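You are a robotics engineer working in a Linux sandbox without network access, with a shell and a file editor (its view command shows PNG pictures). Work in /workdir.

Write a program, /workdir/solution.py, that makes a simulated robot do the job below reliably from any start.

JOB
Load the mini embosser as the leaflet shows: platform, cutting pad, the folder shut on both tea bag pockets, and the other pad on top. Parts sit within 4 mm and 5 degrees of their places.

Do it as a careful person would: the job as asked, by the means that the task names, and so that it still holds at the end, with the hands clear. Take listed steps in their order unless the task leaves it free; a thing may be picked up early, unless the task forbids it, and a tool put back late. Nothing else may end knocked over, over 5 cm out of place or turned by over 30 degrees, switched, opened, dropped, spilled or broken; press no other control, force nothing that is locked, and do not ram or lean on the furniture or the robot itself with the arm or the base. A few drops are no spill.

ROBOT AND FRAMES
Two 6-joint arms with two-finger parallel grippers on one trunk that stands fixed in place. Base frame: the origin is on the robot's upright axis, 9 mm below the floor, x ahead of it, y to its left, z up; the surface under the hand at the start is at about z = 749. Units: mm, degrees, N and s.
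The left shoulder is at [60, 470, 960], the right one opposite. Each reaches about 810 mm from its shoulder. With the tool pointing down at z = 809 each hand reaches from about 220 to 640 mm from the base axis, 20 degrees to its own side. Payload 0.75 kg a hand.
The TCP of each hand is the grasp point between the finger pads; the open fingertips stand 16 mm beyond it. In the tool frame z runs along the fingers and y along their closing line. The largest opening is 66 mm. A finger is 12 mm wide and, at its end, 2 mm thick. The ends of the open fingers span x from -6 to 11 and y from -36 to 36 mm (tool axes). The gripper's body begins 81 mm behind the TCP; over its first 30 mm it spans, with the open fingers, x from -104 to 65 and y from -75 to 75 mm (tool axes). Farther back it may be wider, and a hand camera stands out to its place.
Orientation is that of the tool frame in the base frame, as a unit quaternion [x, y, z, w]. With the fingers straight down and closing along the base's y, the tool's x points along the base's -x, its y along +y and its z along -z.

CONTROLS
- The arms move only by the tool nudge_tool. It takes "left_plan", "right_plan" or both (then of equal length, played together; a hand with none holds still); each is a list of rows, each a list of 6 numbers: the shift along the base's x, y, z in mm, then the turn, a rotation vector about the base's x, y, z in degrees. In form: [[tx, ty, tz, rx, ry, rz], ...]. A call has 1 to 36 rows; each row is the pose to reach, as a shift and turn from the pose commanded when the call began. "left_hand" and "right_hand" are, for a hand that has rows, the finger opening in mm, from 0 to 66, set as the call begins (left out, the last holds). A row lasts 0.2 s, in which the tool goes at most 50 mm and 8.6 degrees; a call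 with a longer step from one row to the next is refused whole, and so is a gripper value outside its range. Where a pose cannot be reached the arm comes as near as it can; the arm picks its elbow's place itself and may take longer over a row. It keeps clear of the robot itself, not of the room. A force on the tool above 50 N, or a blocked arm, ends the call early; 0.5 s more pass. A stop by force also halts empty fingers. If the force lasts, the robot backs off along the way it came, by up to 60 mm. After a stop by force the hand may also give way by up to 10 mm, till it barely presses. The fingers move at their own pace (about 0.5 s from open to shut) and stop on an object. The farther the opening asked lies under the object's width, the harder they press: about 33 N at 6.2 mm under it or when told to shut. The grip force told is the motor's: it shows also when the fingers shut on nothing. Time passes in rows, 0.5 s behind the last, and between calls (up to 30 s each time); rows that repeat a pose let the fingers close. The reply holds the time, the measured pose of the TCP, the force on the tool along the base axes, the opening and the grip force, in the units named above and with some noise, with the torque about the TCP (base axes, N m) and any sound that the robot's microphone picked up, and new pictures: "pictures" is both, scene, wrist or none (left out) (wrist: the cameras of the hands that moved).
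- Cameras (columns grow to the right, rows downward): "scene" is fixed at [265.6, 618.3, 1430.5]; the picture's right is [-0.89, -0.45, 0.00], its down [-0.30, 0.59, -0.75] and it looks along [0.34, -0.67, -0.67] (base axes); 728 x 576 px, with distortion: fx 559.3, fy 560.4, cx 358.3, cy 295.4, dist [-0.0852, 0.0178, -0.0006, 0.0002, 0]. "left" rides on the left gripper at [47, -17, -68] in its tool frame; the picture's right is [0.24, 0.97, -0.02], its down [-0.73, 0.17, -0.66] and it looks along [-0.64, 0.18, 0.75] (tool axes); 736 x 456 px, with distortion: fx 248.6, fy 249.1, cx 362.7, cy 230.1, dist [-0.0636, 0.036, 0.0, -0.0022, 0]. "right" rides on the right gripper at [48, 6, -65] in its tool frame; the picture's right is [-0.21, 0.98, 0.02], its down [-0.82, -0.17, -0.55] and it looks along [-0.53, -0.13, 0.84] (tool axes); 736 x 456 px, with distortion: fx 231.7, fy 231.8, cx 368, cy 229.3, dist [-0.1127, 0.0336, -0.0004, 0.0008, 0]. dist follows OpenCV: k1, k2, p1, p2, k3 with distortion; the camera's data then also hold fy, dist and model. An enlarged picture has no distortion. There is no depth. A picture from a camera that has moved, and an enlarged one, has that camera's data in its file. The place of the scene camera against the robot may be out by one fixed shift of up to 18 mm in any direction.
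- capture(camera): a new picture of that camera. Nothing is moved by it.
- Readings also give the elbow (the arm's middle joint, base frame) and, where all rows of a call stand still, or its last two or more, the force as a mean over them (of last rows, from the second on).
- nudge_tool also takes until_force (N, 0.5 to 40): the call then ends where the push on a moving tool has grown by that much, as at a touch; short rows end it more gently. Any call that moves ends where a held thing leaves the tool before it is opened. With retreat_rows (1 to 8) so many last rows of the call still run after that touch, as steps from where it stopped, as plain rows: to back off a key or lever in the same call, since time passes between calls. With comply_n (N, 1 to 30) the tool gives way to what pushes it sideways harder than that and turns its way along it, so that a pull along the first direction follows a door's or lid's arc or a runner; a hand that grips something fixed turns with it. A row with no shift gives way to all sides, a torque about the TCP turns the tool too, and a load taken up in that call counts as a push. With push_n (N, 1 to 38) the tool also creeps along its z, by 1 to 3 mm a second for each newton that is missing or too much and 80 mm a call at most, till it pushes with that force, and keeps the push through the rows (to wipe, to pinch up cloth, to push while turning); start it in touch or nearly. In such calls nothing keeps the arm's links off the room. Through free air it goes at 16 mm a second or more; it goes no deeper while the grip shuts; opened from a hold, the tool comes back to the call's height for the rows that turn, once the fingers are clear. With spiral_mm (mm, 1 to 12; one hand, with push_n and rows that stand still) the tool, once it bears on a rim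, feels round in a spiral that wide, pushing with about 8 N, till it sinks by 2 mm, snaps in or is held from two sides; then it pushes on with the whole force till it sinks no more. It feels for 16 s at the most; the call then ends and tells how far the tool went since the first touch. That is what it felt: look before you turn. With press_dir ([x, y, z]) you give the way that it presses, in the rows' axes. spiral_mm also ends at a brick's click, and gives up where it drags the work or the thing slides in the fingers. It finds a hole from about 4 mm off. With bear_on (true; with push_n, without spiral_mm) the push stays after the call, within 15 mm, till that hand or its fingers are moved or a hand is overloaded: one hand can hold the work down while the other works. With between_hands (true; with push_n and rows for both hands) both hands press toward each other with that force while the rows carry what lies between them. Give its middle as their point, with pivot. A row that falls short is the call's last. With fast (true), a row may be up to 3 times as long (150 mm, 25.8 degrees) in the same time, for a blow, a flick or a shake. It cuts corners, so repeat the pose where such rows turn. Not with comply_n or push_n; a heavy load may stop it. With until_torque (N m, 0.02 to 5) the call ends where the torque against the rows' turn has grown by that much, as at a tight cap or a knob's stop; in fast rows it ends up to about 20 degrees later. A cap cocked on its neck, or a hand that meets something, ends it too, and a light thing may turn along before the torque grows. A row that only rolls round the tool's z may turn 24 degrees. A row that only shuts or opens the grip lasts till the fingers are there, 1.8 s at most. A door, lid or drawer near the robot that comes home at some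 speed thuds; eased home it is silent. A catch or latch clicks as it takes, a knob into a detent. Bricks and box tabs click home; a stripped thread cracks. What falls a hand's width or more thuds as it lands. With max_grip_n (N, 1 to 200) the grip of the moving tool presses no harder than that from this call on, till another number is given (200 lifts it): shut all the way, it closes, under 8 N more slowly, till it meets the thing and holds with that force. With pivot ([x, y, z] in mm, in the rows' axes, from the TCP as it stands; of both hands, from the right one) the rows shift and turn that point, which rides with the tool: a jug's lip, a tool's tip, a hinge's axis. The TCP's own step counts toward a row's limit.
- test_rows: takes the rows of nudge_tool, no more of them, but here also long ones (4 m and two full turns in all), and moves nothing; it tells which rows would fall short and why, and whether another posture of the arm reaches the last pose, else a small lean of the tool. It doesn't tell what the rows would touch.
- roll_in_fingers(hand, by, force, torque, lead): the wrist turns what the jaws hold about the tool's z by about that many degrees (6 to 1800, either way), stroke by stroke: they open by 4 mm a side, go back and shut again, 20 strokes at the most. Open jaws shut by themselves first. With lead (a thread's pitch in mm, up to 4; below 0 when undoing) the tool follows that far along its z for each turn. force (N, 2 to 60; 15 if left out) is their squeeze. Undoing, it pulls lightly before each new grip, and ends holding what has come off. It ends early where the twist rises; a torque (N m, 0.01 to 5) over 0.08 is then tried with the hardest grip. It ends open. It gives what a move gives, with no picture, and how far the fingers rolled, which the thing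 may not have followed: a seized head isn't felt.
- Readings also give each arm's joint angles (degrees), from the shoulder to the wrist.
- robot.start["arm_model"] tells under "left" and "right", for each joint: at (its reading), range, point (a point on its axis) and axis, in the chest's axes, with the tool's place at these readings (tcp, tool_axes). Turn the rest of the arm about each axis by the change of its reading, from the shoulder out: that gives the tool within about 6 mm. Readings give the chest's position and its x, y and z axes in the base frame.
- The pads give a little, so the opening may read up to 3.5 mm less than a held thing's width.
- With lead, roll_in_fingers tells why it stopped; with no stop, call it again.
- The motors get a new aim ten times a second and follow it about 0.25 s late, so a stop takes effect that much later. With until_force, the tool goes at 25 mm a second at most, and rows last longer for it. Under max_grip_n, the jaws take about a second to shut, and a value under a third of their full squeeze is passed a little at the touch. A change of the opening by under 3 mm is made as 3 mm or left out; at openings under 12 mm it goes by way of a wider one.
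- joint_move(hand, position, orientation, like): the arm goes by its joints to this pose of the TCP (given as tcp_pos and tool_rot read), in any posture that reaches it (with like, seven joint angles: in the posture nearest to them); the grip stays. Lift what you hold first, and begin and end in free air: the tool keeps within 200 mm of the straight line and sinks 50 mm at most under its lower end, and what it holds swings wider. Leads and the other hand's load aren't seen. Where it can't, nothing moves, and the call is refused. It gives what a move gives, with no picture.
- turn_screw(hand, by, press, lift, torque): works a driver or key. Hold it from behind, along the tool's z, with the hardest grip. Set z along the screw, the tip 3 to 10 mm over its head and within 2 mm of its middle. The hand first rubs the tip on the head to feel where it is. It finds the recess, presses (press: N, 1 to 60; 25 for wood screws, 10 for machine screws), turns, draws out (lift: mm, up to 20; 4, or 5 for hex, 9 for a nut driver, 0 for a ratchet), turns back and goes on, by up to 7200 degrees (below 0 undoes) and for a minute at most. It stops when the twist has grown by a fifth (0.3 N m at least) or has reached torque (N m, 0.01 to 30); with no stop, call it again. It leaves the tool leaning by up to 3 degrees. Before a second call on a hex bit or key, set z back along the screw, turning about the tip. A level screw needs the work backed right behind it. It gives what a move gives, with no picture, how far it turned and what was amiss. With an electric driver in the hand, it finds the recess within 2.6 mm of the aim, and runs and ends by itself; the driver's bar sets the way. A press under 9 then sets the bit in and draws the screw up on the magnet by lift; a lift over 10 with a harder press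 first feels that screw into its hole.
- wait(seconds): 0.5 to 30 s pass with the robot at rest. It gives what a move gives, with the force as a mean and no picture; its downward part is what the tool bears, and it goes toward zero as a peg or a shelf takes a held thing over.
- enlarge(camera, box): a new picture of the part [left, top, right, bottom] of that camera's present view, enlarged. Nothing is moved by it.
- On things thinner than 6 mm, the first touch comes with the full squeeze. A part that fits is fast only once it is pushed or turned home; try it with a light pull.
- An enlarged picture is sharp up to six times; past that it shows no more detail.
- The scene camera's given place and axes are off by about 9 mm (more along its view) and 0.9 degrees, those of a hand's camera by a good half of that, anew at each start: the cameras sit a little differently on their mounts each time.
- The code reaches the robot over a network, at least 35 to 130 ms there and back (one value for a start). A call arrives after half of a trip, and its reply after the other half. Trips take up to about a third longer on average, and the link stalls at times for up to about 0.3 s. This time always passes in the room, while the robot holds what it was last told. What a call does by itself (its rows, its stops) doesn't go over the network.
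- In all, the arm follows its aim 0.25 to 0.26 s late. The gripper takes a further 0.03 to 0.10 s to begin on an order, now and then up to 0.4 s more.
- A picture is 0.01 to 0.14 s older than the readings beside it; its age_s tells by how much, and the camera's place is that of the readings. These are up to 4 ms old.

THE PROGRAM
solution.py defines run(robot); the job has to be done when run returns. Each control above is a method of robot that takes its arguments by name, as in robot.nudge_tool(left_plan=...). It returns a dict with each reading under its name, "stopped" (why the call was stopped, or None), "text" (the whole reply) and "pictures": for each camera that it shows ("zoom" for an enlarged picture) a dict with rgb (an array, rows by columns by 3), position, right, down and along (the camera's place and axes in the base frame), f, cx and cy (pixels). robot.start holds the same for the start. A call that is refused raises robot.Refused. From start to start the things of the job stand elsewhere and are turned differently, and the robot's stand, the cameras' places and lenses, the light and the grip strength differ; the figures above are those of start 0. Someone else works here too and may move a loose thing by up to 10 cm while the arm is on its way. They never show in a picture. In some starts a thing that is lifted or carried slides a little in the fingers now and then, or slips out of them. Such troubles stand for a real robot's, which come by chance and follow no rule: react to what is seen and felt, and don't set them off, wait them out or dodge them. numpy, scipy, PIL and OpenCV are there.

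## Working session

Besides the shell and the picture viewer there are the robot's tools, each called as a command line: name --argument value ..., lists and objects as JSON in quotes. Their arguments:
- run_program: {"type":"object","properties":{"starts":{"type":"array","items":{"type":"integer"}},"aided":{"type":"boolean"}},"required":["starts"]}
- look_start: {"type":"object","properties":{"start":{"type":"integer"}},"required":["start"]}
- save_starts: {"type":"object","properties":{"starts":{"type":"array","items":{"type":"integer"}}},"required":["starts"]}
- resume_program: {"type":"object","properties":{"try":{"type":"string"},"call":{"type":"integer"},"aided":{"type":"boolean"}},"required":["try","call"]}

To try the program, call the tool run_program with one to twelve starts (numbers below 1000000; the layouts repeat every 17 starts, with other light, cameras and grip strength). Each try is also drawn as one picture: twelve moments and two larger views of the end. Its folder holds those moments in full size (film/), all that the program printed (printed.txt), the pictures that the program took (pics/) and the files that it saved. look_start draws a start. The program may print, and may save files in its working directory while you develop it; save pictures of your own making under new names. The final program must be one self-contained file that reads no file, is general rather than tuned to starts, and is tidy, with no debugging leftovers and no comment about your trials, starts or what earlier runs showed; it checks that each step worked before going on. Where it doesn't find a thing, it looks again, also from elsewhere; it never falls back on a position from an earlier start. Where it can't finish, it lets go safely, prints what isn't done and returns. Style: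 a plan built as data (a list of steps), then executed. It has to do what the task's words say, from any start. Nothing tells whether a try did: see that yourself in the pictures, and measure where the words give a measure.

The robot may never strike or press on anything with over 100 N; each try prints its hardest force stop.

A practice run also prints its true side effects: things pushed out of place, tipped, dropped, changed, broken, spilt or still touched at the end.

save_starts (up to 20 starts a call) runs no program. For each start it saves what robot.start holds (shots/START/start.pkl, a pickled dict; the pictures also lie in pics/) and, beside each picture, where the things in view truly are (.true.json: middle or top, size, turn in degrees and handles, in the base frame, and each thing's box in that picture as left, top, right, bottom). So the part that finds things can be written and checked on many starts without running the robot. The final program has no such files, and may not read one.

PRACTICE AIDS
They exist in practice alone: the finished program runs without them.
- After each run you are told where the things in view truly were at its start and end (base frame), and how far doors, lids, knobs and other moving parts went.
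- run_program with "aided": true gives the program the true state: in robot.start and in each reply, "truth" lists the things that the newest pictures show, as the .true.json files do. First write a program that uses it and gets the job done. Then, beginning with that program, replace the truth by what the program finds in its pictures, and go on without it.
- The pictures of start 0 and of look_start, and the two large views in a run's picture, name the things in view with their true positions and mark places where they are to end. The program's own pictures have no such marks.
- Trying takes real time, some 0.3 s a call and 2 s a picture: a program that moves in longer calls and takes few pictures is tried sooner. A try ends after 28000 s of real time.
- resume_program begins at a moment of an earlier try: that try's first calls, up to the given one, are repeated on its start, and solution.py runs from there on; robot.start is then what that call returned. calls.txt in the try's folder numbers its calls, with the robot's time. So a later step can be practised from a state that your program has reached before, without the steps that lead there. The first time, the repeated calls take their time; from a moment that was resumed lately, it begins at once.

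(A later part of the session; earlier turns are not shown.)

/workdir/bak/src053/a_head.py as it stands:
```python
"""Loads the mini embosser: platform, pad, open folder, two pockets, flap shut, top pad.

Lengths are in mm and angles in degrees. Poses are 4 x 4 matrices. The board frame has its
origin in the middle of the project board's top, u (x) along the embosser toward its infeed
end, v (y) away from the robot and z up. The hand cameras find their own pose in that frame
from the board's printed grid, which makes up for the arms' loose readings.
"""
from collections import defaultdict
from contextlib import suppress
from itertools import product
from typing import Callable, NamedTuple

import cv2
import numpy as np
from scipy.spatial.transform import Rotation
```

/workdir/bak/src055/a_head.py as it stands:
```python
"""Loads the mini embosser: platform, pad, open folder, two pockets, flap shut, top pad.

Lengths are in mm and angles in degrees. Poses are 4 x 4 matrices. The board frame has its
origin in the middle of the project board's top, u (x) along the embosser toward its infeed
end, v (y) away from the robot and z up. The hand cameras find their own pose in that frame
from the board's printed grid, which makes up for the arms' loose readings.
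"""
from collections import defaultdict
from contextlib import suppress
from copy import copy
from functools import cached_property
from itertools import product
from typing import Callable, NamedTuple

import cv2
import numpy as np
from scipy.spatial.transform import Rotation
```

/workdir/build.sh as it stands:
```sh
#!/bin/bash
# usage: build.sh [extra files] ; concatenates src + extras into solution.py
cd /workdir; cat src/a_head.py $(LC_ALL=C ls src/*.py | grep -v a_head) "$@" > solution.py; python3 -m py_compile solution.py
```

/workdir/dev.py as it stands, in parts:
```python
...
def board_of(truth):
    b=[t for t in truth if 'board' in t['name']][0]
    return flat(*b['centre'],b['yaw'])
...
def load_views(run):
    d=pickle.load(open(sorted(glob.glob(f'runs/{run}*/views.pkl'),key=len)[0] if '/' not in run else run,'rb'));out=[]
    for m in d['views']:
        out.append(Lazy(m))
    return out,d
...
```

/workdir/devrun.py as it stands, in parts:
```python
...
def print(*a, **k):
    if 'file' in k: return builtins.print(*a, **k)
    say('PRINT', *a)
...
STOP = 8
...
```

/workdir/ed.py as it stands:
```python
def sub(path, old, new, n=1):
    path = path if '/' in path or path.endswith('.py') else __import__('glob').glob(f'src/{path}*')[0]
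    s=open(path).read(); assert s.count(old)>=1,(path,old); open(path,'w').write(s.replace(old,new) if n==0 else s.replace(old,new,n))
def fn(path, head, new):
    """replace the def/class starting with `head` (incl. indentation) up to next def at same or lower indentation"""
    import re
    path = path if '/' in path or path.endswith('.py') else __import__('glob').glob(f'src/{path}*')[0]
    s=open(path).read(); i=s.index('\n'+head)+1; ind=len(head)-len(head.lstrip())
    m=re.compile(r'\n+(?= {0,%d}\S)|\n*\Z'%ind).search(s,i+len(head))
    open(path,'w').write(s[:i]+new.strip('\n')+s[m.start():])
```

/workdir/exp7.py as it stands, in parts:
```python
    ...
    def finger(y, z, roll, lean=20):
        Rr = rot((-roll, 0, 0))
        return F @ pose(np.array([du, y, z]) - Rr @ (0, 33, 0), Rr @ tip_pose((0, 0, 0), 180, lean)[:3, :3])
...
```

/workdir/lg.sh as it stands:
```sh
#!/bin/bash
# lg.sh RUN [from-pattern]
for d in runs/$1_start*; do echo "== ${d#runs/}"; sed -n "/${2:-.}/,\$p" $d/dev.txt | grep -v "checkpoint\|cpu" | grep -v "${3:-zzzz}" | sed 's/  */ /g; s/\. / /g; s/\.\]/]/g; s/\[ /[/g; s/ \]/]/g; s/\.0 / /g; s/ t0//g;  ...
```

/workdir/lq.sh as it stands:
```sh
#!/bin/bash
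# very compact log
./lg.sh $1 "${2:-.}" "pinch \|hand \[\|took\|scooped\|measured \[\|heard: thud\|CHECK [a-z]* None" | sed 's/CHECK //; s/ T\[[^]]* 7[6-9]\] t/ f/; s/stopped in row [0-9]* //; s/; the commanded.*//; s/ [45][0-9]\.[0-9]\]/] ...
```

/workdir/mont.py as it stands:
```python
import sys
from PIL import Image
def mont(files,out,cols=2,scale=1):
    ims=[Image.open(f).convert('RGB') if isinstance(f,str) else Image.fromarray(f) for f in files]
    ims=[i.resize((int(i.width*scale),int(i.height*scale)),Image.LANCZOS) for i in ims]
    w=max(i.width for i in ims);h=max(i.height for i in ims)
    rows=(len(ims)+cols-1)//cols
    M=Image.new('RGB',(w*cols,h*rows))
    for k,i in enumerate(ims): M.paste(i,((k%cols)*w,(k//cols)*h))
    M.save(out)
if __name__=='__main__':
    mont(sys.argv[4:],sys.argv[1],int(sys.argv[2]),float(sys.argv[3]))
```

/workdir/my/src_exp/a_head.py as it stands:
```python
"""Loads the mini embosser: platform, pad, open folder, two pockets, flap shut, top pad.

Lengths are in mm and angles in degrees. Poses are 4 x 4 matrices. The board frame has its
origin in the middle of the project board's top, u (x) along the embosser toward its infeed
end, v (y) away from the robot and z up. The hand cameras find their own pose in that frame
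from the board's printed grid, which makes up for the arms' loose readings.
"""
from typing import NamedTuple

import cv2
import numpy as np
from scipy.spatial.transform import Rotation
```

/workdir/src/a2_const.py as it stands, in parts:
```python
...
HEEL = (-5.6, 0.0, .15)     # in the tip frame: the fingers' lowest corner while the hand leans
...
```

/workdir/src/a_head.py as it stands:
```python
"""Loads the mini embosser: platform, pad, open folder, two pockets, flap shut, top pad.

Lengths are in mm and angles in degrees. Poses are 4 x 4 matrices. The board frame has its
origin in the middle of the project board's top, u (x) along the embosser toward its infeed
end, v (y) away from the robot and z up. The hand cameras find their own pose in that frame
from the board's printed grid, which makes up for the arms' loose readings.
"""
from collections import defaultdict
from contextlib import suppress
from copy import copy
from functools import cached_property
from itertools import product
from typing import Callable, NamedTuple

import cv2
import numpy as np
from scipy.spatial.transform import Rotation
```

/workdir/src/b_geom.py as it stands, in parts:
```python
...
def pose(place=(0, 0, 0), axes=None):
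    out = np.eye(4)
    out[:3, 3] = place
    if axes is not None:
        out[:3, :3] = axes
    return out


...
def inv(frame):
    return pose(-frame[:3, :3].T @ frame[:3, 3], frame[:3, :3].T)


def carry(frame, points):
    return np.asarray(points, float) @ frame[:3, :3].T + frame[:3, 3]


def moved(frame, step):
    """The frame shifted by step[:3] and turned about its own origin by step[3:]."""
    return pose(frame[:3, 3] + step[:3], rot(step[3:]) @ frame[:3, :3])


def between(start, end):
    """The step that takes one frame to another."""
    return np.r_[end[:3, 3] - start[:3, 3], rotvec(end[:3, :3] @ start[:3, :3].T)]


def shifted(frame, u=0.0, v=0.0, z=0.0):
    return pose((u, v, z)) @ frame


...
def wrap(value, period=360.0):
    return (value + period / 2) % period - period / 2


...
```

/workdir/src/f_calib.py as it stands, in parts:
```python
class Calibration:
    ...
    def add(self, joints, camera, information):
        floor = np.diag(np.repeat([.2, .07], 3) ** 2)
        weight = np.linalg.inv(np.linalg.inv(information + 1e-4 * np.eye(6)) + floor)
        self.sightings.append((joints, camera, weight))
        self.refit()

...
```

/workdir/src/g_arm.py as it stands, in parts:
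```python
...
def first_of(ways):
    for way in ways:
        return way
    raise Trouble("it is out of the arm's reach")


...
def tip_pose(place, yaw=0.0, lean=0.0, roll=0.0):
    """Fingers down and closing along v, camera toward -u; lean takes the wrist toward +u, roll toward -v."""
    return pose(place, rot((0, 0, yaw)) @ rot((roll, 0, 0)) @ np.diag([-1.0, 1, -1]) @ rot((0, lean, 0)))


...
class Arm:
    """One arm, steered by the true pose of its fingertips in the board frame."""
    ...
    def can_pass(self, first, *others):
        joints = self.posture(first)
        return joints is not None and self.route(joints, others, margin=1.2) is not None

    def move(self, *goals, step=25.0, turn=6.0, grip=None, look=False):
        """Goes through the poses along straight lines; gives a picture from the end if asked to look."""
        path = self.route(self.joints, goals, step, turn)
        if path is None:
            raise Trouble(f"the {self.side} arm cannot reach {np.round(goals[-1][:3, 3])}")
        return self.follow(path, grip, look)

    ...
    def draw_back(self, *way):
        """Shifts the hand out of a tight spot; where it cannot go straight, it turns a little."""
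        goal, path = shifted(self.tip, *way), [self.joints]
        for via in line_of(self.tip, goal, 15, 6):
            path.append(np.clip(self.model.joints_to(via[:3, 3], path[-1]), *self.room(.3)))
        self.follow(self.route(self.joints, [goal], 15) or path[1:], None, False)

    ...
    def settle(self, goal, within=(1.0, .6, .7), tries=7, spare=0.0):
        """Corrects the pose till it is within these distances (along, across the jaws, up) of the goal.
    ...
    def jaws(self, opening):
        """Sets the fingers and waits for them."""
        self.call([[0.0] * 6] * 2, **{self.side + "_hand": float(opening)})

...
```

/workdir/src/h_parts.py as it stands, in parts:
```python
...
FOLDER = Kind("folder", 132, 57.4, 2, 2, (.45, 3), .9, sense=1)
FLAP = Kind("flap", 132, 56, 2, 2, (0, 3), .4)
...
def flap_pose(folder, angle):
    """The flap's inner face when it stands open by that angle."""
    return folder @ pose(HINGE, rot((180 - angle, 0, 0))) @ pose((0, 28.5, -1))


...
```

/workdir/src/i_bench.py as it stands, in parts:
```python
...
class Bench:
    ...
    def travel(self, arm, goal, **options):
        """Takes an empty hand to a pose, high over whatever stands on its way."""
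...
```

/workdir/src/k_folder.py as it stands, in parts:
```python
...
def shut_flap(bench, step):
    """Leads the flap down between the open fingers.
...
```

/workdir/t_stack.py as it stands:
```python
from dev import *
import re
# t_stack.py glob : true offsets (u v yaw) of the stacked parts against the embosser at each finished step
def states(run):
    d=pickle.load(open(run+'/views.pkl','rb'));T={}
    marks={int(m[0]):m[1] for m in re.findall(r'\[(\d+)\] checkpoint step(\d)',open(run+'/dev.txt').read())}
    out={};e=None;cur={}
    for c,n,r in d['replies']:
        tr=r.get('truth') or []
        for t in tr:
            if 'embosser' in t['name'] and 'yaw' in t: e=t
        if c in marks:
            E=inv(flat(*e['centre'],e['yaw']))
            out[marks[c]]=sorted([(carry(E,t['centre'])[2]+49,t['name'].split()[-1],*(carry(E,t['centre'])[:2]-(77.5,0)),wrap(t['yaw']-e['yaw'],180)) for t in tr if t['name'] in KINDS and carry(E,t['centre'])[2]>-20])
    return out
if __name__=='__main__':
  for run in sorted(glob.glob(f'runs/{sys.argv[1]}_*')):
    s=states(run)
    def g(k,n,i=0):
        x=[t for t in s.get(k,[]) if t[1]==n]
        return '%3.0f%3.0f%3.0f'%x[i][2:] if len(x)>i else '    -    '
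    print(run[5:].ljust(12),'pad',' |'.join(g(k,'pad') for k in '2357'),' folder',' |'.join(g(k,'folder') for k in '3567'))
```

run_program --starts '[42,39,34,32,43,45]' --aided true

```text
start 42: the program ran to its end; ended at 712 s after 321 calls; force stops 0; side effects: none; picture: runs/055_start42/film.png
truly, at the start (base frame, mm): mini platform middle [656.0, -372.0, 762.0], turned -68.0 degrees; mini cutting pad middle [506.0, -302.0, 767.0], turned -89.0 degrees; mini embossing folder middle [368.0, 149.0, 769.0], turned -102.0 degrees; small tea bag pocket middle [383.0, -11.0, 766.0], turned -83.0 degrees; small tea bag pocket middle [387.0, -126.0, 766.0], turned -91.0 degrees; mini cutting pad middle [403.0, -306.0, 767.0], turned -87.0 degrees; mini folder flap middle [424.0, 137.0, 769.0], turned to 180.0 degrees (shut 0.0, open 180.0); mini crank middle [546.0, 11.0, 822.0], turned to -0.0 degrees (shut 0.0, open 360.0); mini embosser middle [568.0, -18.0, 805.0], turned -88.0 degrees; grey project board middle [495.0, -82.0, 756.0], turned -88.0 degrees; mini roller middle [567.0, 5.0, 775.0], turned to -0.0 degrees (shut 0.0, open 360.0)
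truly, at the end (base frame, mm): mini platform middle [570.0, -95.0, 792.0], turned -88.0 degrees; mini cutting pad middle [570.0, -95.0, 801.0], turned -88.0 degrees; mini embossing folder middle [570.0, -95.0, 803.0], turned -90.0 degrees; small tea bag pocket middle [573.0, -126.0, 805.0], turned -90.0 degrees; small tea bag pocket middle [570.0, -63.0, 805.0], turned -90.0 degrees; mini cutting pad middle [570.0, -94.0, 809.0], turned -88.0 degrees; mini folder flap middle [570.0, -95.0, 807.0], turned to -0.0 degrees (shut 0.0, open 180.0); grey project board middle [495.0, -82.0, 756.0], turned -88.0 degrees; mini crank middle [546.0, 11.0, 822.0], turned to -0.4 degrees (shut 0.0, open 360.0); mini embosser middle [568.0, -17.0, 805.0], turned -88.0 degrees; mini roller middle [567.0, 5.0, 775.0], turned to -0.4 degrees (shut 0.0, open 360.0); leaflet middle [809.0, -63.0, 876.0], turned -84.0 degrees
truly, parts that move: mini folder flap turns from 0 (shut) to 180 (open) degrees: 180 at the start, -0 to 180 on the way, -0 at the end; mini crank turns from 0 (shut) to 360 (open) degrees: -0 at the start, -0.4 to -0 on the way, -0.4 at the end; mini roller turns from 0 (shut) to 360 (open) degrees: -0 at the start, -0.4 to -0 on the way, -0.4 at the end

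start 39: the program ran to its end; ended at 685 s after 323 calls; force stops 0; side effects: none; picture: runs/055_start39/film.png
truly, at the start (base frame, mm): mini platform middle [443.0, -326.0, 750.0], turned -95.0 degrees; mini cutting pad middle [364.0, -317.0, 754.0], turned -93.0 degrees; mini embossing folder middle [259.0, 142.0, 756.0], turned -92.0 degrees; small tea bag pocket middle [260.0, -18.0, 753.0], turned -87.0 degrees; small tea bag pocket middle [257.0, -133.0, 753.0], turned -95.0 degrees; mini cutting pad middle [261.0, -314.0, 754.0], turned -91.0 degrees; mini crank middle [425.0, -7.0, 809.0], turned to -0.0 degrees (shut 0.0, open 360.0); mini embosser middle [445.0, -37.0, 792.0], turned -92.0 degrees; mini roller middle [445.0, -14.0, 762.0], turned to -0.0 degrees (shut 0.0, open 360.0); mini folder flap middle [316.0, 140.0, 756.0], turned to 180.0 degrees (shut 0.0, open 180.0); grey project board middle [368.0, -97.0, 743.0], turned -92.0 degrees; leaflet middle [664.0, -143.0, 863.0], turned -90.0 degrees
truly, at the end (base frame, mm): mini platform middle [441.0, -113.0, 780.0], turned -92.0 degrees; mini cutting pad middle [441.0, -114.0, 797.0], turned -91.0 degrees; mini embossing folder middle [442.0, -110.0, 790.0], turned -92.0 degrees; small tea bag pocket middle [444.0, -81.0, 792.0], turned -94.0 degrees; small tea bag pocket middle [440.0, -147.0, 792.0], turned -93.0 degrees; mini cutting pad middle [441.0, -112.0, 788.0], turned -91.0 degrees; mini folder flap middle [442.0, -110.0, 794.0], turned to -0.0 degrees (shut 0.0, open 180.0); grey project board middle [368.0, -97.0, 743.0], turned -92.0 degrees; mini crank middle [425.0, -7.0, 809.0], turned to -0.3 degrees (shut 0.0, open 360.0); mini embosser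 middle [445.0, -37.0, 792.0], turned -92.0 degrees; mini roller middle [445.0, -14.0, 762.0], turned to -0.3 degrees (shut 0.0, open 360.0); leaflet middle [664.0, -143.0, 863.0], turned -90.0 degrees
truly, parts that move: mini crank turns from 0 (shut) to 360 (open) degrees: -0 at the start, -0.3 to -0 on the way, -0.3 at the end; mini roller turns from 0 (shut) to 360 (open) degrees: -0 at the start, -0.3 to -0 on the way, -0.3 at the end; mini folder flap turns from 0 (shut) to 180 (open) degrees: 180 at the start, -0 to 180 on the way, -0 at the end

start 34: the program ran to its end; ended at 605 s after 267 calls; force stops 0; side effects: none; picture: runs/055_start34/film.png
truly, at the start (base frame, mm): mini platform middle [603.0, -328.0, 768.0], turned 96.0 degrees; mini cutting pad middle [505.0, -263.0, 772.0], turned -89.0 degrees; mini embossing folder middle [374.0, 188.0, 774.0], turned 93.0 degrees; small tea bag pocket middle [384.0, 29.0, 771.0], turned -83.0 degrees; small tea bag pocket middle [387.0, -86.0, 771.0], turned -91.0 degrees; mini cutting pad middle [402.0, -266.0, 772.0], turned -88.0 degrees; mini folder flap middle [317.0, 185.0, 774.0], turned to 180.0 degrees (shut 0.0, open 180.0); mini crank middle [548.0, 50.0, 827.0], turned to -0.0 degrees (shut 0.0, open 360.0); mini embosser middle [570.0, 21.0, 810.0], turned -88.0 degrees; grey project board middle [496.0, -43.0, 761.0], turned -88.0 degrees; mini roller middle [569.0, 44.0, 780.0], turned to -0.0 degrees (shut 0.0, open 360.0)
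truly, at the end (base frame, mm): mini platform middle [571.0, -57.0, 798.0], turned -89.0 degrees; mini cutting pad middle [571.0, -56.0, 806.0], turned -89.0 degrees; mini embossing folder middle [571.0, -55.0, 808.0], turned -89.0 degrees; small tea bag pocket middle [572.0, -23.0, 810.0], turned -88.0 degrees; small tea bag pocket middle [575.0, -87.0, 810.0], turned -91.0 degrees; mini cutting pad middle [571.0, -56.0, 815.0], turned -88.0 degrees; mini folder flap middle [571.0, -55.0, 812.0], turned to -0.0 degrees (shut 0.0, open 180.0); grey project board middle [496.0, -43.0, 761.0], turned -88.0 degrees; mini crank middle [548.0, 50.0, 827.0], turned to -0.2 degrees (shut 0.0, open 360.0); mini embosser middle [570.0, 21.0, 810.0], turned -88.0 degrees
truly, parts that move: mini folder flap turns from 0 (shut) to 180 (open) degrees: 180 at the start, -0 to 180 on the way, -0 at the end; mini crank turns from 0 (shut) to 360 (open) degrees: -0 at the start, -0.2 to -0 on the way, -0.2 at the end; mini roller turns from 0 (shut) to 360 (open) degrees: -0 at the start, -0.2 to -0 on the way, -0.2 at the end

start 32: the program ran to its end; ended at 734 s after 308 calls; force stops 0; side effects: none; picture: runs/055_start32/film.png
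truly, at the start (base frame, mm): mini platform middle [622.0, -311.0, 757.0], turned -168.0 degrees; mini cutting pad middle [475.0, -256.0, 762.0], turned -90.0 degrees; mini embossing folder middle [347.0, 195.0, 763.0], turned 106.0 degrees; small tea bag pocket middle [358.0, 37.0, 761.0], turned -84.0 degrees; small tea bag pocket middle [360.0, -78.0, 761.0], turned -92.0 degrees; mini cutting pad middle [372.0, -258.0, 762.0], turned -88.0 degrees; mini folder flap middle [293.0, 179.0, 763.0], turned to 180.0 degrees (shut 0.0, open 180.0); grey project board middle [469.0, -36.0, 750.0], turned -89.0 degrees; mini crank middle [522.0, 56.0, 816.0], turned to -0.0 degrees (shut 0.0, open 360.0); mini embosser middle [543.0, 27.0, 799.0], turned -89.0 degrees; mini roller middle [543.0, 50.0, 769.0], turned to -0.0 degrees (shut 0.0, open 360.0)
truly, at the end (base frame, mm): mini platform middle [544.0, -51.0, 787.0], turned -89.0 degrees; mini cutting pad middle [544.0, -51.0, 795.0], turned -89.0 degrees; mini embossing folder middle [543.0, -50.0, 798.0], turned -89.0 degrees; small tea bag pocket middle [544.0, -19.0, 799.0], turned -88.0 degrees; small tea bag pocket middle [545.0, -81.0, 800.0], turned -89.0 degrees; mini cutting pad middle [544.0, -51.0, 804.0], turned -89.0 degrees; mini folder flap middle [543.0, -50.0, 801.0], turned to -0.0 degrees (shut 0.0, open 180.0); grey project board middle [469.0, -37.0, 750.0], turned -89.0 degrees; mini crank middle [522.0, 55.0, 816.0], turned to -0.3 degrees (shut 0.0, open 360.0); mini embosser middle [543.0, 26.0, 799.0], turned -89.0 degrees; leaflet middle [773.0, -14.0, 871.0], turned -80.0 degrees
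truly, parts that move: mini folder flap turns from 0 (shut) to 180 (open) degrees: 180 at the start, -0 to 180 on the way, -0 at the end; mini crank turns from 0 (shut) to 360 (open) degrees: -0 at the start, -0.3 to -0 on the way, -0.3 at the end; mini roller turns from 0 (shut) to 360 (open) degrees: -0 at the start, -0.3 to -0 on the way, -0.3 at the end

start 43: the program ran to its end; ended at 481 s after 213 calls; force stops 0; side effects: none; picture: runs/055_start43/film.png
truly, at the start (base frame, mm): mini platform middle [518.0, -455.0, 760.0], turned -59.0 degrees; mini cutting pad middle [405.0, -338.0, 765.0], turned -97.0 degrees; mini embossing folder middle [333.0, 125.0, 767.0], turned -99.0 degrees; small tea bag pocket middle [323.0, -33.0, 764.0], turned -91.0 degrees; small tea bag pocket middle [312.0, -147.0, 764.0], turned -99.0 degrees; mini cutting pad middle [303.0, -327.0, 765.0], turned -95.0 degrees; mini crank middle [488.0, -33.0, 820.0], turned to -0.0 degrees (shut 0.0, open 360.0); mini folder flap middle [389.0, 116.0, 767.0], turned to 180.0 degrees (shut 0.0, open 180.0); grey project board middle [425.0, -119.0, 754.0], turned -96.0 degrees; mini embosser middle [506.0, -64.0, 803.0], turned -96.0 degrees; mini roller middle [508.0, -42.0, 773.0], turned to -0.0 degrees (shut 0.0, open 360.0)
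truly, at the end (base frame, mm): mini platform middle [497.0, -142.0, 790.0], turned -96.0 degrees; mini cutting pad middle [498.0, -140.0, 799.0], turned -96.0 degrees; mini embossing folder middle [497.0, -139.0, 801.0], turned -97.0 degrees; small tea bag pocket middle [493.0, -171.0, 803.0], turned -96.0 degrees; small tea bag pocket middle [500.0, -109.0, 803.0], turned -96.0 degrees; mini cutting pad middle [497.0, -140.0, 807.0], turned -96.0 degrees; mini folder flap middle [497.0, -139.0, 805.0], turned to -0.0 degrees (shut 0.0, open 180.0); grey project board middle [425.0, -119.0, 754.0], turned -96.0 degrees; mini crank middle [488.0, -33.0, 820.0], turned to -0.2 degrees (shut 0.0, open 360.0); mini embosser middle [506.0, -64.0, 803.0], turned -96.0 degrees
truly, parts that move: mini crank turns from 0 (shut) to 360 (open) degrees: -0 at the start, -0.2 to -0 on the way, -0.2 at the end; mini folder flap turns from 0 (shut) to 180 (open) degrees: 180 at the start, -0 to 180 on the way, -0 at the end; mini roller turns from 0 (shut) to 360 (open) degrees: -0 at the start, -0.2 to -0 on the way, -0.2 at the end

start 45: the program ran to its end; ended at 558 s after 250 calls; force stops 0; side effects: none; picture: runs/055_start45/film.png
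truly, at the start (base frame, mm): mini platform middle [534.0, -356.0, 752.0], turned 89.0 degrees; mini cutting pad middle [450.0, -351.0, 757.0], turned -94.0 degrees; mini embossing folder middle [359.0, 108.0, 759.0], turned 96.0 degrees; small tea bag pocket middle [354.0, -50.0, 756.0], turned -88.0 degrees; small tea bag pocket middle [347.0, -165.0, 756.0], turned -96.0 degrees; mini cutting pad middle [347.0, -345.0, 757.0], turned -92.0 degrees; mini folder flap middle [303.0, 102.0, 759.0], turned to 180.0 degrees (shut 0.0, open 180.0); mini crank middle [519.0, -42.0, 812.0], turned to -0.0 degrees (shut 0.0, open 360.0); mini embosser middle [538.0, -73.0, 794.0], turned -93.0 degrees; mini roller middle [539.0, -50.0, 765.0], turned to -0.0 degrees (shut 0.0, open 360.0); grey project board middle [460.0, -131.0, 745.0], turned -93.0 degrees
truly, at the end (base frame, mm): mini platform middle [534.0, -152.0, 782.0], turned -93.0 degrees; mini cutting pad middle [535.0, -150.0, 790.0], turned -94.0 degrees; mini embossing folder middle [535.0, -153.0, 793.0], turned -93.0 degrees; small tea bag pocket middle [538.0, -118.0, 795.0], turned -91.0 degrees; small tea bag pocket middle [533.0, -183.0, 795.0], turned -92.0 degrees; mini cutting pad middle [535.0, -151.0, 799.0], turned -93.0 degrees; mini folder flap middle [535.0, -153.0, 797.0], turned to -0.0 degrees (shut 0.0, open 180.0); grey project board middle [459.0, -132.0, 745.0], turned -93.0 degrees; mini crank middle [518.0, -43.0, 812.0], turned to -0.2 degrees (shut 0.0, open 360.0); mini embosser middle [538.0, -73.0, 794.0], turned -93.0 degrees; mini roller middle [539.0, -51.0, 765.0], turned to -0.2 degrees (shut 0.0, open 360.0); leaflet middle [762.0, -123.0, 866.0], turned -101.0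 degrees
truly, parts that move: mini folder flap turns from 0 (shut) to 180 (open) degrees: 180 at the start, -0 to 180 on the way, -0 at the end; mini crank turns from 0 (shut) to 360 (open) degrees: -0 at the start, -0.2 to -0 on the way, -0.2 at the end; mini roller turns from 0 (shut) to 360 (open) degrees: -0 at the start, -0.2 to -0 on the way, -0.2 at the end
```

```bash
cd /workdir && cat fin.py; python3 fin.py 055 3568; ./lq.sh 055
```

```text
from dev import *
import re
# fin.py RUN : final true offsets (u v yaw) of all parts, from the last aided reply
from t_stack import states
for run in sorted(glob.glob(f'runs/{sys.argv[1]}_*')):
    s=states(run)
    for k in sys.argv[2] if len(sys.argv)>2 else '8':
        x=s.get(k,[]);x=[(t[0],t[1],t[2]-31.4*np.sign(t[2])*(t[1]=="pocket"),*t[3:]) for t in x];w=max([norm(np.array(t[2:4])) for t in x]+[0])
        print(run[9:],k,' '.join('%s(%.0f %.0f %.0f)'%(t[1][:3],*t[2:]) for t in x).replace('-0 ','0 ').replace('-0)','0)'),'worst %.1f'%w)
start32 3 pla(0 1 0) pad(0 0 0) fol(-2 -1 0) worst 2.0
start32 5 pla(0 1 0) pad(0 0 0) fol(-2 -1 0) poc(-1 0 1) poc(-2 0 0) worst 2.0
start32 6 pla(0 1 0) pad(0 0 0) fol(-3 -1 0) poc(-1 0 1) poc(-2 0 0) worst 2.8
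start32 8 pla(0 0 0) pad(0 0 0) fol(-2 -1 0) poc(-1 0 1) poc(-2 0 0) pad(0 0 0) worst 2.0
start34 3 pla(0 -2 -1) pad(-1 -2 0) fol(0 0 0) worst 1.8
start34 5 pla(0 -2 -1) pad(-1 -2 0) fol(-1 -4 0) poc(-1 -4 1) poc(-1 -1 -2) worst 3.8
start34 6 pla(0 -2 -1) pad(-1 -2 0) fol(-1 -5 -1) poc(-1 -3 0) poc(0 -2 -3) worst 4.7
start34 8 pla(0 -2 -1) pad(-1 -2 -1) fol(-2 -2 -1) poc(-2 0 0) poc(-1 1 -3) pad(-1 -2 0) worst 2.2
start39 3 pla(-1 -1 0) pad(-2 -1 1) fol(1 1 0) worst 2.8
start39 5 pla(-1 -1 0) pad(-2 -1 1) fol(-5 1 1) poc(-3 -1 0) poc(0 -1 1) worst 5.5
start39 6 pla(-1 -1 0) pad(-2 -1 1) fol(-3 1 0) poc(-2 1 -2) poc(1 -1 -1) worst 3.5
start39 8 pla(-1 -1 0) pad(-2 -1 1) fol(-4 0 0) poc(-2 1 -2) poc(1 -1 -1) pad(0 -1 1) worst 4.5
start42 3 pla(0 0 0) pad(0 1 0) fol(-1 -2 0) worst 1.8
start42 5 pla(1 0 0) pad(1 1 0) fol(0 -3 0) poc(1 -2 1) poc(0 -1 1) worst 2.8
start42 6 pla(1 0 0) pad(1 1 0) fol(1 -1 -2) poc(0 0 -2) poc(0 1 -2) worst 1.4
start42 8 pla(1 -1 0) pad(1 -1 0) fol(1 -1 -2) poc(0 0 -2) poc(0 1 -2) pad(0 -1 0) worst 1.2
start43 3 pla(1 -1 0) pad(-1 1 -1) fol(-1 0 -1) worst 1.5
start43 5 pla(1 -1 0) pad(-1 1 -1) fol(-2 0 -1) poc(0 0 0) poc(0 -2 -1) worst 2.1
start43 6 pla(1 -1 0) pad(-1 1 -1) fol(-2 0 -1) poc(-1 0 0) poc(-1 -2 -1) worst 2.1
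start43 8 pla(1 -1 0) pad(-1 0 0) fol(-2 -1 -1) poc(-1 -1 0) poc(-1 -2 0) pad(-1 -1 0) worst 2.3
start45 3 pla(2 0 0) pad(0 -1 -1) fol(3 0 0) worst 2.6
start45 5 pla(2 0 0) pad(0 -1 -1) fol(3 0 0) poc(-1 1 2) poc(1 1 1) worst 2.6
start45 6 pla(2 0 0) pad(0 -1 -1) fol(3 1 0) poc(-1 1 2) poc(1 1 1) worst 2.8
start45 8 pla(2 0 0) pad(0 1 -1) fol(3 1 0) poc(-1 2 2) poc(1 1 1) pad(1 1 0) worst 2.8

== 055_start32|[46] slid|[55] slid|[63] slid|[65] P the platform lies where it cannot be taken|[83] slid|[136] platform [15 75.5] -0.3 T[15 76] 0 |[161] pad [13.5 75.5] 0.8 T[14 75] 0 |[206] folder [14.5 74.6] 0 T[15 74] 0 f 90.9 |[230] pocket [-17.2 76.8] 1.4 T[-17 76] 1 f 90.9 |[237] slid|[239] pocket [-15.7 75.7] 0.9 T[-16 75] 1 f 91 |[259] pocket [46 75.8] -0.2 T[46 75] 0 f 91 |[271] flap [14.9 74.9] 0 T[14 74] t -0 |[295] pad [15 74] 0 T[16 74] 0 |[307] pad [15 74.5] 0 T[16 75] 0 T[15 74] 0 |
== 055_start34|[69] platform [15.2 74.8] -0.2 T[17 74] -1 |[93] pad [14 74.5] 0 T[16 75] 0 |[140] folder [17 73.1] 0 T[17 73] 0 f 93.9 |[146] slid|[148] folder [15 76.6] 0 T[16 76] 0 f 94 |[171] pocket [-16.7 76.7] 1.7 T[-16 77] 1 f 94 |[195] pocket [46.8 79.7] -1.9 T[48 79] -2 f 94 |[203] slid|[205] pocket [46.4 75.3] -1.7 T[47 75] -2 f 94 |[218] flap [14.8 77.7] 3.7 T[16 75] t -0 |[225] slid|[227] flap [14.9 74.7] 2.3 T[16 72] t -0 |[253] pad [15 75] 0 T[16 75] 0 |[266] pad [15 74.5] 0 T[16 75] 0 T[15 75] -1 |
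== 055_start39|[44] platform [14.3 74.3] 0.1 T[13 75] 0 |[54] !! (right hand): the held thing left the tool|[71] pad [12.5 74] 0.8 T[12 74] 1 |[81] !! (right hand): the held thing left the tool|[82] !! (right hand): the held thing left the tool|[82] P the right arm did not get there: (right hand): the held thing left the tool; the co|[92] pad [13 73.5] 0.8 T[12 73] 1 |[129] folder [15.5 77.1] 0.8 T[15 76] 0 f 84 |[153] pocket [-13.7 75.5] -1.4 T[-15 76] -1 f 84.6 |[159] slid|[161] pocket [-15.4 74.1] -0.2 T[-16 74] 0 f 84.6 |[185] pocket [48.5 78] 0.5 T[48 78] 1 f 84.6 |[192] slid|[194] pocket [46.3 74.2] 0.7 T[46 74] 1 f 84.9 |[205] flap [12 74.6] 0.8 T[8 74] t -0 |[211] slid|[213] flap [15.5 76.2] -0.8 T[11 75] t -0 |[234] P the fingers do not hold the pad|[244] pad None T[12 73] 1 |[255] !! (right hand): the held thing left the tool|[255] P the right arm did not get there: (right hand): the held thing left the tool; the c|[265] pad None T[12 73] 1 |[278] !! (right hand): the held thing left the tool|[278] P the right arm did not get there: (right hand): the held thing left the tool; the c|[288] pad None T[12 73] 1 |[311] pad [15 75.5] 0 T[14 75] 1 |[322] pad [15 74.5] 0.8 T[14 74] 1 T[10 74] 0 |
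== 055_start42|[84] platform [15 75.3] -0.5 T[16 76] 0 |[111] pad [14 77] 0 T[16 76] 0 |[152] folder [15.5 73.1] 0.8 T[16 74] 0 f 93.9 |[165] !! (right hand): the held thing left the tool|[165] P the right arm did not get there: (right hand): the held thing left the tool; th|[188] !! (right hand): the held thing left the tool|[190] P the pocket is not in the hand|[205] P the pocket is no longer where it was|[237] pocket [-15.6 73.5] 0.8 T[-15 74] 1 f 93.9 |[259] pocket [46.3 75.7] 4.7 T[47 76] 5 f 93.9 |[265] slid|[267] pocket [46.3 74.6] 0.8 T[47 74] 1 f 93.9 |[279] flap [14.5 55.8] 5.2 T[15 54] t -0 |[287] slid|[289] flap [14.8 75.4] 0 T[16 75] t -0 |[310] pad [14.5 75.5] 0.8 T[15 76] 0 |[320] pad [14.5 74] 0 T[15 75] 0 T[16 75] -2 |
== 055_start43|[40] platform [15.9 74] 0 T[15 74] 0 |[49] !! (right hand): the held thing left the tool|[65] pad [14 75.5] 0 T[13 76] 0 |[99] folder [14.5 74.6] -2.3 T[13 75] -1 f 86 |[122] pocket [-16.4 74.8] -0.2 T[-17 75] 0 f 86.2 |[143] pocket [49.1 75.8] -5 T[48 75] -5 f 86.2 |[150] slid|[152] pocket [44.2 76.1] -0.7 T[43 76] -1 f 86.2 |[158] slid|[160] pocket [46 73.6] -0.8 T[46 73] -1 f 86.2 |[172] flap [14.7 74.3] -2.3 T[12 75] t -0 |[200] pad [13 75.5] 0 T[13 75] 0 |[212] pad [13.5 74] -0.8 T[13 74] 0 T[12 74] -1 |
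== 055_start45|[64] platform [15.9 75.4] 0.6 T[16 75] 0 |[93] pad [14 75] 0 T[14 74] 0 |[137] folder [17.5 77.1] 0.8 T[18 75] 0 f 88.4 |[157] pocket [-17.1 76.6] 2.1 T[-17 76] 2 f 88.4 |[179] pocket [48.1 76.4] 1 T[48 76] 1 f 88.4 |[191] flap [16.2 77.2] 0.8 T[18 76] t -0 |[202] !! (right hand): the held thing left the tool|[202] P the right arm did not get there: (right hand): the held thing left the tool; the c|[212] pad None T[15 74] -1 |[233] pad [15 76] 0.8 T[16 75] 0 |[249] pad [15.5 77] 0.8 T[16 76] 0 T[18 76] 0 |
```

```bash
cd /workdir; cat tf.py; python3 tf.py 055_start42 268 279; cat > my/r.py <<'E'
RESUME='/workdir/runs/055_start42/step5'; STOP=6
_mv=Arm.move
def _move(self,*goals,**k):
    if len(goals)>6:
        here=self.tip
        for g in goals:
            for via in (moved(here,between(here,g)/2),g): _mv(self,via,**dict(k,look=True))
            here=g
        raise SystemError
    return _mv(self,*goals,**k)
Arm.move=_move
E
./build.sh devlog.py devrun.py my/r.py
```

```text
from dev import *
# tf.py RUN from to : folder + flap angle per call (only changes)
V,d=load_views(sys.argv[1]);b=[t for t in d['start']['truth'] if 'board' in t['name']][0];B=inv(board_of(d['start']['truth']));last=None
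for c,n,r in d['replies']:
    if int(sys.argv[2])<=c<=int(sys.argv[3]) and 'right_opening' in r:
        f=[t for t in r['truth'] if 'embossing folder' in t['name']];g=[t for t in r['truth'] if 'flap' in t['name']]
        s=(round(r['right_opening']),)+((carry(B,f[0]['centre']).round().astype(int).tolist(),round(wrap(f[0]['yaw']-b['yaw'])),f[0]['tilt']) if f else ())+((round(g[0]['now']),) if g else ())
        if s!=last: print(c,*s,end=' ; ')
        last=s
print()
268 66 [16, 73, 47] 0 0 94 ; 269 44 [16, 73, 47] 0 0 94 ; 272 30 [16, 73, 47] 0 0 94 ; 273 22 [16, 73, 47] 0 0 94 ; 274 16 [16, 73, 47] 0 0 94 ; 275 16 [15, 54, 47] 3 0 3 ; 277 16 [15, 54, 47] 3 0 0 ; 279 66 [15, 54, 47] 3 0 0 ; 
```

resume_program --try "055_start42" --call 267 --aided true

```text
start 42: the program ran to its end; ended at 643 s after 28 calls; force stops 0; side effects: the hand isn't clear of mini platform; picture: runs/056_start42/film.png
truly, at the start (base frame, mm): mini platform middle [656.0, -372.0, 762.0], turned -68.0 degrees; mini cutting pad middle [506.0, -302.0, 767.0], turned -89.0 degrees; mini embossing folder middle [368.0, 149.0, 769.0], turned -102.0 degrees; small tea bag pocket middle [383.0, -11.0, 766.0], turned -83.0 degrees; small tea bag pocket middle [387.0, -126.0, 766.0], turned -91.0 degrees; mini cutting pad middle [403.0, -306.0, 767.0], turned -87.0 degrees; mini folder flap middle [424.0, 137.0, 769.0], turned to 180.0 degrees (shut 0.0, open 180.0); mini crank middle [546.0, 11.0, 822.0], turned to -0.0 degrees (shut 0.0, open 360.0); mini embosser middle [568.0, -18.0, 805.0], turned -88.0 degrees; grey project board middle [495.0, -82.0, 756.0], turned -88.0 degrees; mini roller middle [567.0, 5.0, 775.0], turned to -0.0 degrees (shut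 0.0, open 360.0)
truly, at the end (base frame, mm): mini platform middle [571.0, -95.0, 792.0], turned -88.0 degrees; mini cutting pad middle [572.0, -95.0, 801.0], turned -88.0 degrees; mini embossing folder middle [567.0, -96.0, 803.0], turned -87.0 degrees; small tea bag pocket middle [570.0, -127.0, 805.0], turned -86.0 degrees; small tea bag pocket middle [565.0, -65.0, 805.0], turned -87.0 degrees; mini cutting pad middle [403.0, -306.0, 767.0], turned -87.0 degrees; mini folder flap middle [567.0, -96.0, 807.0], turned to -0.0 degrees (shut 0.0, open 180.0); grey project board middle [495.0, -82.0, 756.0], turned -88.0 degrees; mini embosser middle [568.0, -17.0, 805.0], turned -88.0 degrees; mini crank middle [546.0, 11.0, 822.0], turned to -0.4 degrees (shut 0.0, open 360.0); mini roller middle [567.0, 5.0, 775.0], turned to -0.4 degrees (shut 0.0, open 360.0); leaflet middle [809.0, -63.0, 876.0], turned -84.0 degrees
truly, parts that move: mini folder flap turns from 0 (shut) to 180 (open) degrees: 180 at the start, -0 to 180 on the way, -0 at the end; mini crank turns from 0 (shut) to 360 (open) degrees: -0 at the start, -0.4 to -0 on the way, -0.4 at the end; mini roller turns from 0 (shut) to 360 (open) degrees: -0 at the start, -0.4 to -0 on the way, -0.4 at the end
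```

```bash
cd /workdir && cat > t_cage.py <<'E'
from dev import *
V,d=load_views(sys.argv[1]);b=[t for t in d['start']['truth'] if 'board' in t['name']][0];B=inv(board_of(d['start']['truth']))
for l in V:
    m=l.m;f=[t for t in m['truth'] if 'embossing folder' in t['name']];g=[t for t in m['truth'] if 'flap' in t['name']]
    if not f or not g or m['opening']>25: continue
    c=carry(B,f[0]['centre']);h=c+(0,28.5,2);a=g[0]['now'];o=[]
    for side in(-1,1):
        p=carry(m['tip'],np.add(HEEL,(0,side*m['opening']/2,0)))-h;w=np.radians(a);al=np.array([0,-np.cos(w),np.sin(w)]);n=np.array([0,np.sin(w),np.cos(w)])
        o+=[p@al,p@n]
    print(m['call'],c.round(),round(wrap(f[0]['yaw']-b['yaw'])),f[0]['tilt'],'flap',round(a),'near r,n / far r,n',np.round(o,1),m['opening'])
E
python3 t_cage.py 056_start42
```

```text
9 [16. 73. 47.] 1 0 flap 92 near r,n / far r,n [36.4 -3.9 44.4  9.9] 16.0
10 [16. 73. 47.] 1 0 flap 91 near r,n / far r,n [27.8 -0.5 35.8 13.4] 16.0
11 [16. 73. 47.] 1 0 flap 85 near r,n / far r,n [26.5 -0.8 34.3 13.2] 16.0
12 [17. 72. 47.] 1 0 flap 81 near r,n / far r,n [27.8 -0.7 35.8 13.1] 16.0
13 [17. 72. 47.] 1 0 flap 73 near r,n / far r,n [26.8 -1.1 34.6 12.8] 16.0
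14 [17. 72. 47.] 1 0 flap 68 near r,n / far r,n [27.7 -1.1 35.8 12.8] 16.0
15 [17. 72. 47.] 1 0 flap 62 near r,n / far r,n [33.1  0.2 39.9 14.7] 16.0
16 [17. 72. 47.] 1 0 flap 56 near r,n / far r,n [38.1  0.3 43.8 15.3] 16.0
17 [17. 72. 47.] 0 0 flap 48 near r,n / far r,n [39.8  0.4 43.3 16. ] 16.0
18 [17. 72. 47.] 1 0 flap 42 near r,n / far r,n [42.2  0.2 44.3 16.1] 16.0
19 [16. 72. 47.] 1 0 flap 37 near r,n / far r,n [42.7  0.3 43.4 16.2] 16.0
20 [17. 71. 47.] 1 0 flap 33 near r,n / far r,n [43.2 -0.4 42.6 15.6] 16.0
21 [17. 71. 47.] 1 0 flap 27 near r,n / far r,n [43.9 -1.7 41.6 14.1] 16.0
22 [17. 71. 47.] 1 0 flap 21 near r,n / far r,n [44.3 -2.6 40.4 13. ] 16.0
23 [17. 71. 47.] 1 0 flap 18 near r,n / far r,n [45.9 -3.1 41.3 12.3] 16.0
24 [16. 70. 47.] 2 0 flap 12 near r,n / far r,n [49.6 -2.9 43.3 11.8] 16.0
25 [16. 70. 47.] 2 0 flap 10 near r,n / far r,n [50.7 -2.5 44.  12. ] 16.0
26 [17. 71. 47.] 1 0 flap 8 near r,n / far r,n [52.8 -2.  45.4 12.3] 16.0
27 [17. 71. 47.] 1 0 flap 0 near r,n / far r,n [60.7  6.  51.5 19.1] 16.0
28 [17. 71. 47.] 1 0 flap 0 near r,n / far r,n [66.6  4.2 57.4 17.3] 16.0
```

```bash
cd /workdir && python3 - <<'E'
from ed import *
fn('k_','def shut_flap(','''def shut_flap(bench, step):
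    """Leads the flap down between the open fingers.

    The far finger pushes its top edge. The near finger's end backs it lower down, as the stiff hinge would
    otherwise drag the slippery folder along. At last the flap's edge glides down that finger.
    """
    arm, folder, gap = bench.right, bench.bed @ bench.laid[FOLDER][0], 16

    def arc(along, twist, most_roll, lean):
        backed = FLAP.width + 2.3 - (gap - FLAP.thickness * np.cos(np.radians(twist))) / np.sin(np.radians(twist))
        heels = [(83.5, 46, twist)]
        heels += [(angle, radius, min(90 - angle + twist, most_roll))
                  for angle, radius in ((89, backed), (78, backed), (66, backed), (55, 38))]
        heels += [(40, 42, min(50, most_roll)), (22, 45, 42), (12, 50, 40), (7, 54, 40), (5.5, 59, 40), (6, 68, 40)]
        poses = [folder @ tip_pose(carry(flap_pose(np.eye(4), angle), (along, radius - 28.5, 0)), 0, lean, roll)
                 @ inv(shifted(pose(HEEL), v=-gap / 2)) for angle, radius, roll in heels]
        return [shifted(poses[0], z=35), *poses]

    arcs = (arc(along, twist, most_roll, lean)
            for most_roll, along, twist, lean in product((55, 45), (-16, -4, 8), (28, 34, 40), (40, 30, 48, 20)))
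    above, astride, *down = first_of(arc for arc in arcs if arm.can_pass(*arc))
    bench.travel(arm, above, grip=44, look=True)
    arm.settle(above, (3, 2, 3))
    arm.move(astride, step=8)
    arm.settle(astride, (3, 1, 1.5), tries=2)
    for opening in (30, 22, gap):
        arm.jaws(opening)
    arm.move(*down[:-3], step=4, turn=4)
    arm.settle(down[-4], (4, 3, 1), tries=2)
    arm.move(*down[-3:], step=2.5)
    bench.flap_up = False
    arm.draw_back(10, -20, 40)
''')
E
cat > my/r.py <<'E'
RESUME='/workdir/runs/055_start42/step5'; STOP=6
E
./build.sh devlog.py devrun.py my/r.py; cat tj.py; python3 tj.py 055_start39 46 84;  python3 tj.py 055_start39 215 312
```

```text
from dev import *
# tj.py RUN from to name : jaws and nearest part per call
V,d=load_views(sys.argv[1]);B=inv(board_of(d['start']['truth']));L,R=arms_of(sys.argv[1],1)
for c,n,r in d['replies']:
    if int(sys.argv[2])<=c<=int(sys.argv[3]) and 'right_opening' in r:
        R.read(r);h=carry(R.tip,HEEL)
        t=min([t for t in r['truth'] if sys.argv[4] in t['name']],key=lambda t:norm(carry(B,t['centre'])-h))
        print(c,r['right_opening'],r['right_grip_force'],'h',*h.round().astype(int),'T',*carry(B,t['centre']).round().astype(int),'t%d'%t['tilt'],'STOP'*bool(r['stopped']),end=' ; ')
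print()Traceback (most recent call last):
  File "/workdir/tj.py", line 7, in <module>
    t=min([t for t in r['truth'] if sys.argv[4] in t['name']],key=lambda t:norm(carry(B,t['centre'])-h))
                                    ~~~~~~~~^^^
IndexError: list index out of range
Traceback (most recent call last):
  File "/workdir/tj.py", line 7, in <module>
    t=min([t for t in r['truth'] if sys.argv[4] in t['name']],key=lambda t:norm(carry(B,t['centre'])-h))
                                    ~~~~~~~~^^^
IndexError: list index out of range
```

resume_program --try "055_start42" --call 267 --aided true

```text
start 42: the program ran to its end; ended at 631 s after 14 calls; force stops 0; side effects: none; picture: runs/057_start42/film.png
truly, at the start (base frame, mm): mini platform middle [656.0, -372.0, 762.0], turned -68.0 degrees; mini cutting pad middle [506.0, -302.0, 767.0], turned -89.0 degrees; mini embossing folder middle [368.0, 149.0, 769.0], turned -102.0 degrees; small tea bag pocket middle [383.0, -11.0, 766.0], turned -83.0 degrees; small tea bag pocket middle [387.0, -126.0, 766.0], turned -91.0 degrees; mini cutting pad middle [403.0, -306.0, 767.0], turned -87.0 degrees; mini folder flap middle [424.0, 137.0, 769.0], turned to 180.0 degrees (shut 0.0, open 180.0); mini crank middle [546.0, 11.0, 822.0], turned to -0.0 degrees (shut 0.0, open 360.0); mini embosser middle [568.0, -18.0, 805.0], turned -88.0 degrees; grey project board middle [495.0, -82.0, 756.0], turned -88.0 degrees; mini roller middle [567.0, 5.0, 775.0], turned to -0.0 degrees (shut 0.0, open 360.0)
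truly, at the end (base frame, mm): mini platform middle [571.0, -95.0, 792.0], turned -88.0 degrees; mini cutting pad middle [572.0, -95.0, 801.0], turned -88.0 degrees; mini embossing folder middle [569.0, -94.0, 803.0], turned -88.0 degrees; small tea bag pocket middle [572.0, -125.0, 805.0], turned -88.0 degrees; small tea bag pocket middle [567.0, -62.0, 805.0], turned -87.0 degrees; mini cutting pad middle [403.0, -306.0, 767.0], turned -87.0 degrees; mini folder flap middle [569.0, -94.0, 807.0], turned to -0.0 degrees (shut 0.0, open 180.0); mini crank middle [546.0, 11.0, 822.0], turned to -0.3 degrees (shut 0.0, open 360.0); mini embosser middle [568.0, -17.0, 805.0], turned -88.0 degrees; grey project board middle [495.0, -82.0, 756.0], turned -88.0 degrees; mini roller middle [567.0, 5.0, 775.0], turned to -0.3 degrees (shut 0.0, open 360.0); leaflet middle [809.0, -63.0, 876.0], turned -84.0 degrees
truly, parts that move: mini folder flap turns from 0 (shut) to 180 (open) degrees: 180 at the start, -0 to 180 on the way, -0 at the end; mini crank turns from 0 (shut) to 360 (open) degrees: -0 at the start, -0.3 to -0 on the way, -0.3 at the end; mini roller turns from 0 (shut) to 360 (open) degrees: -0 at the start, -0.3 to -0 on the way, -0.3 at the end
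```

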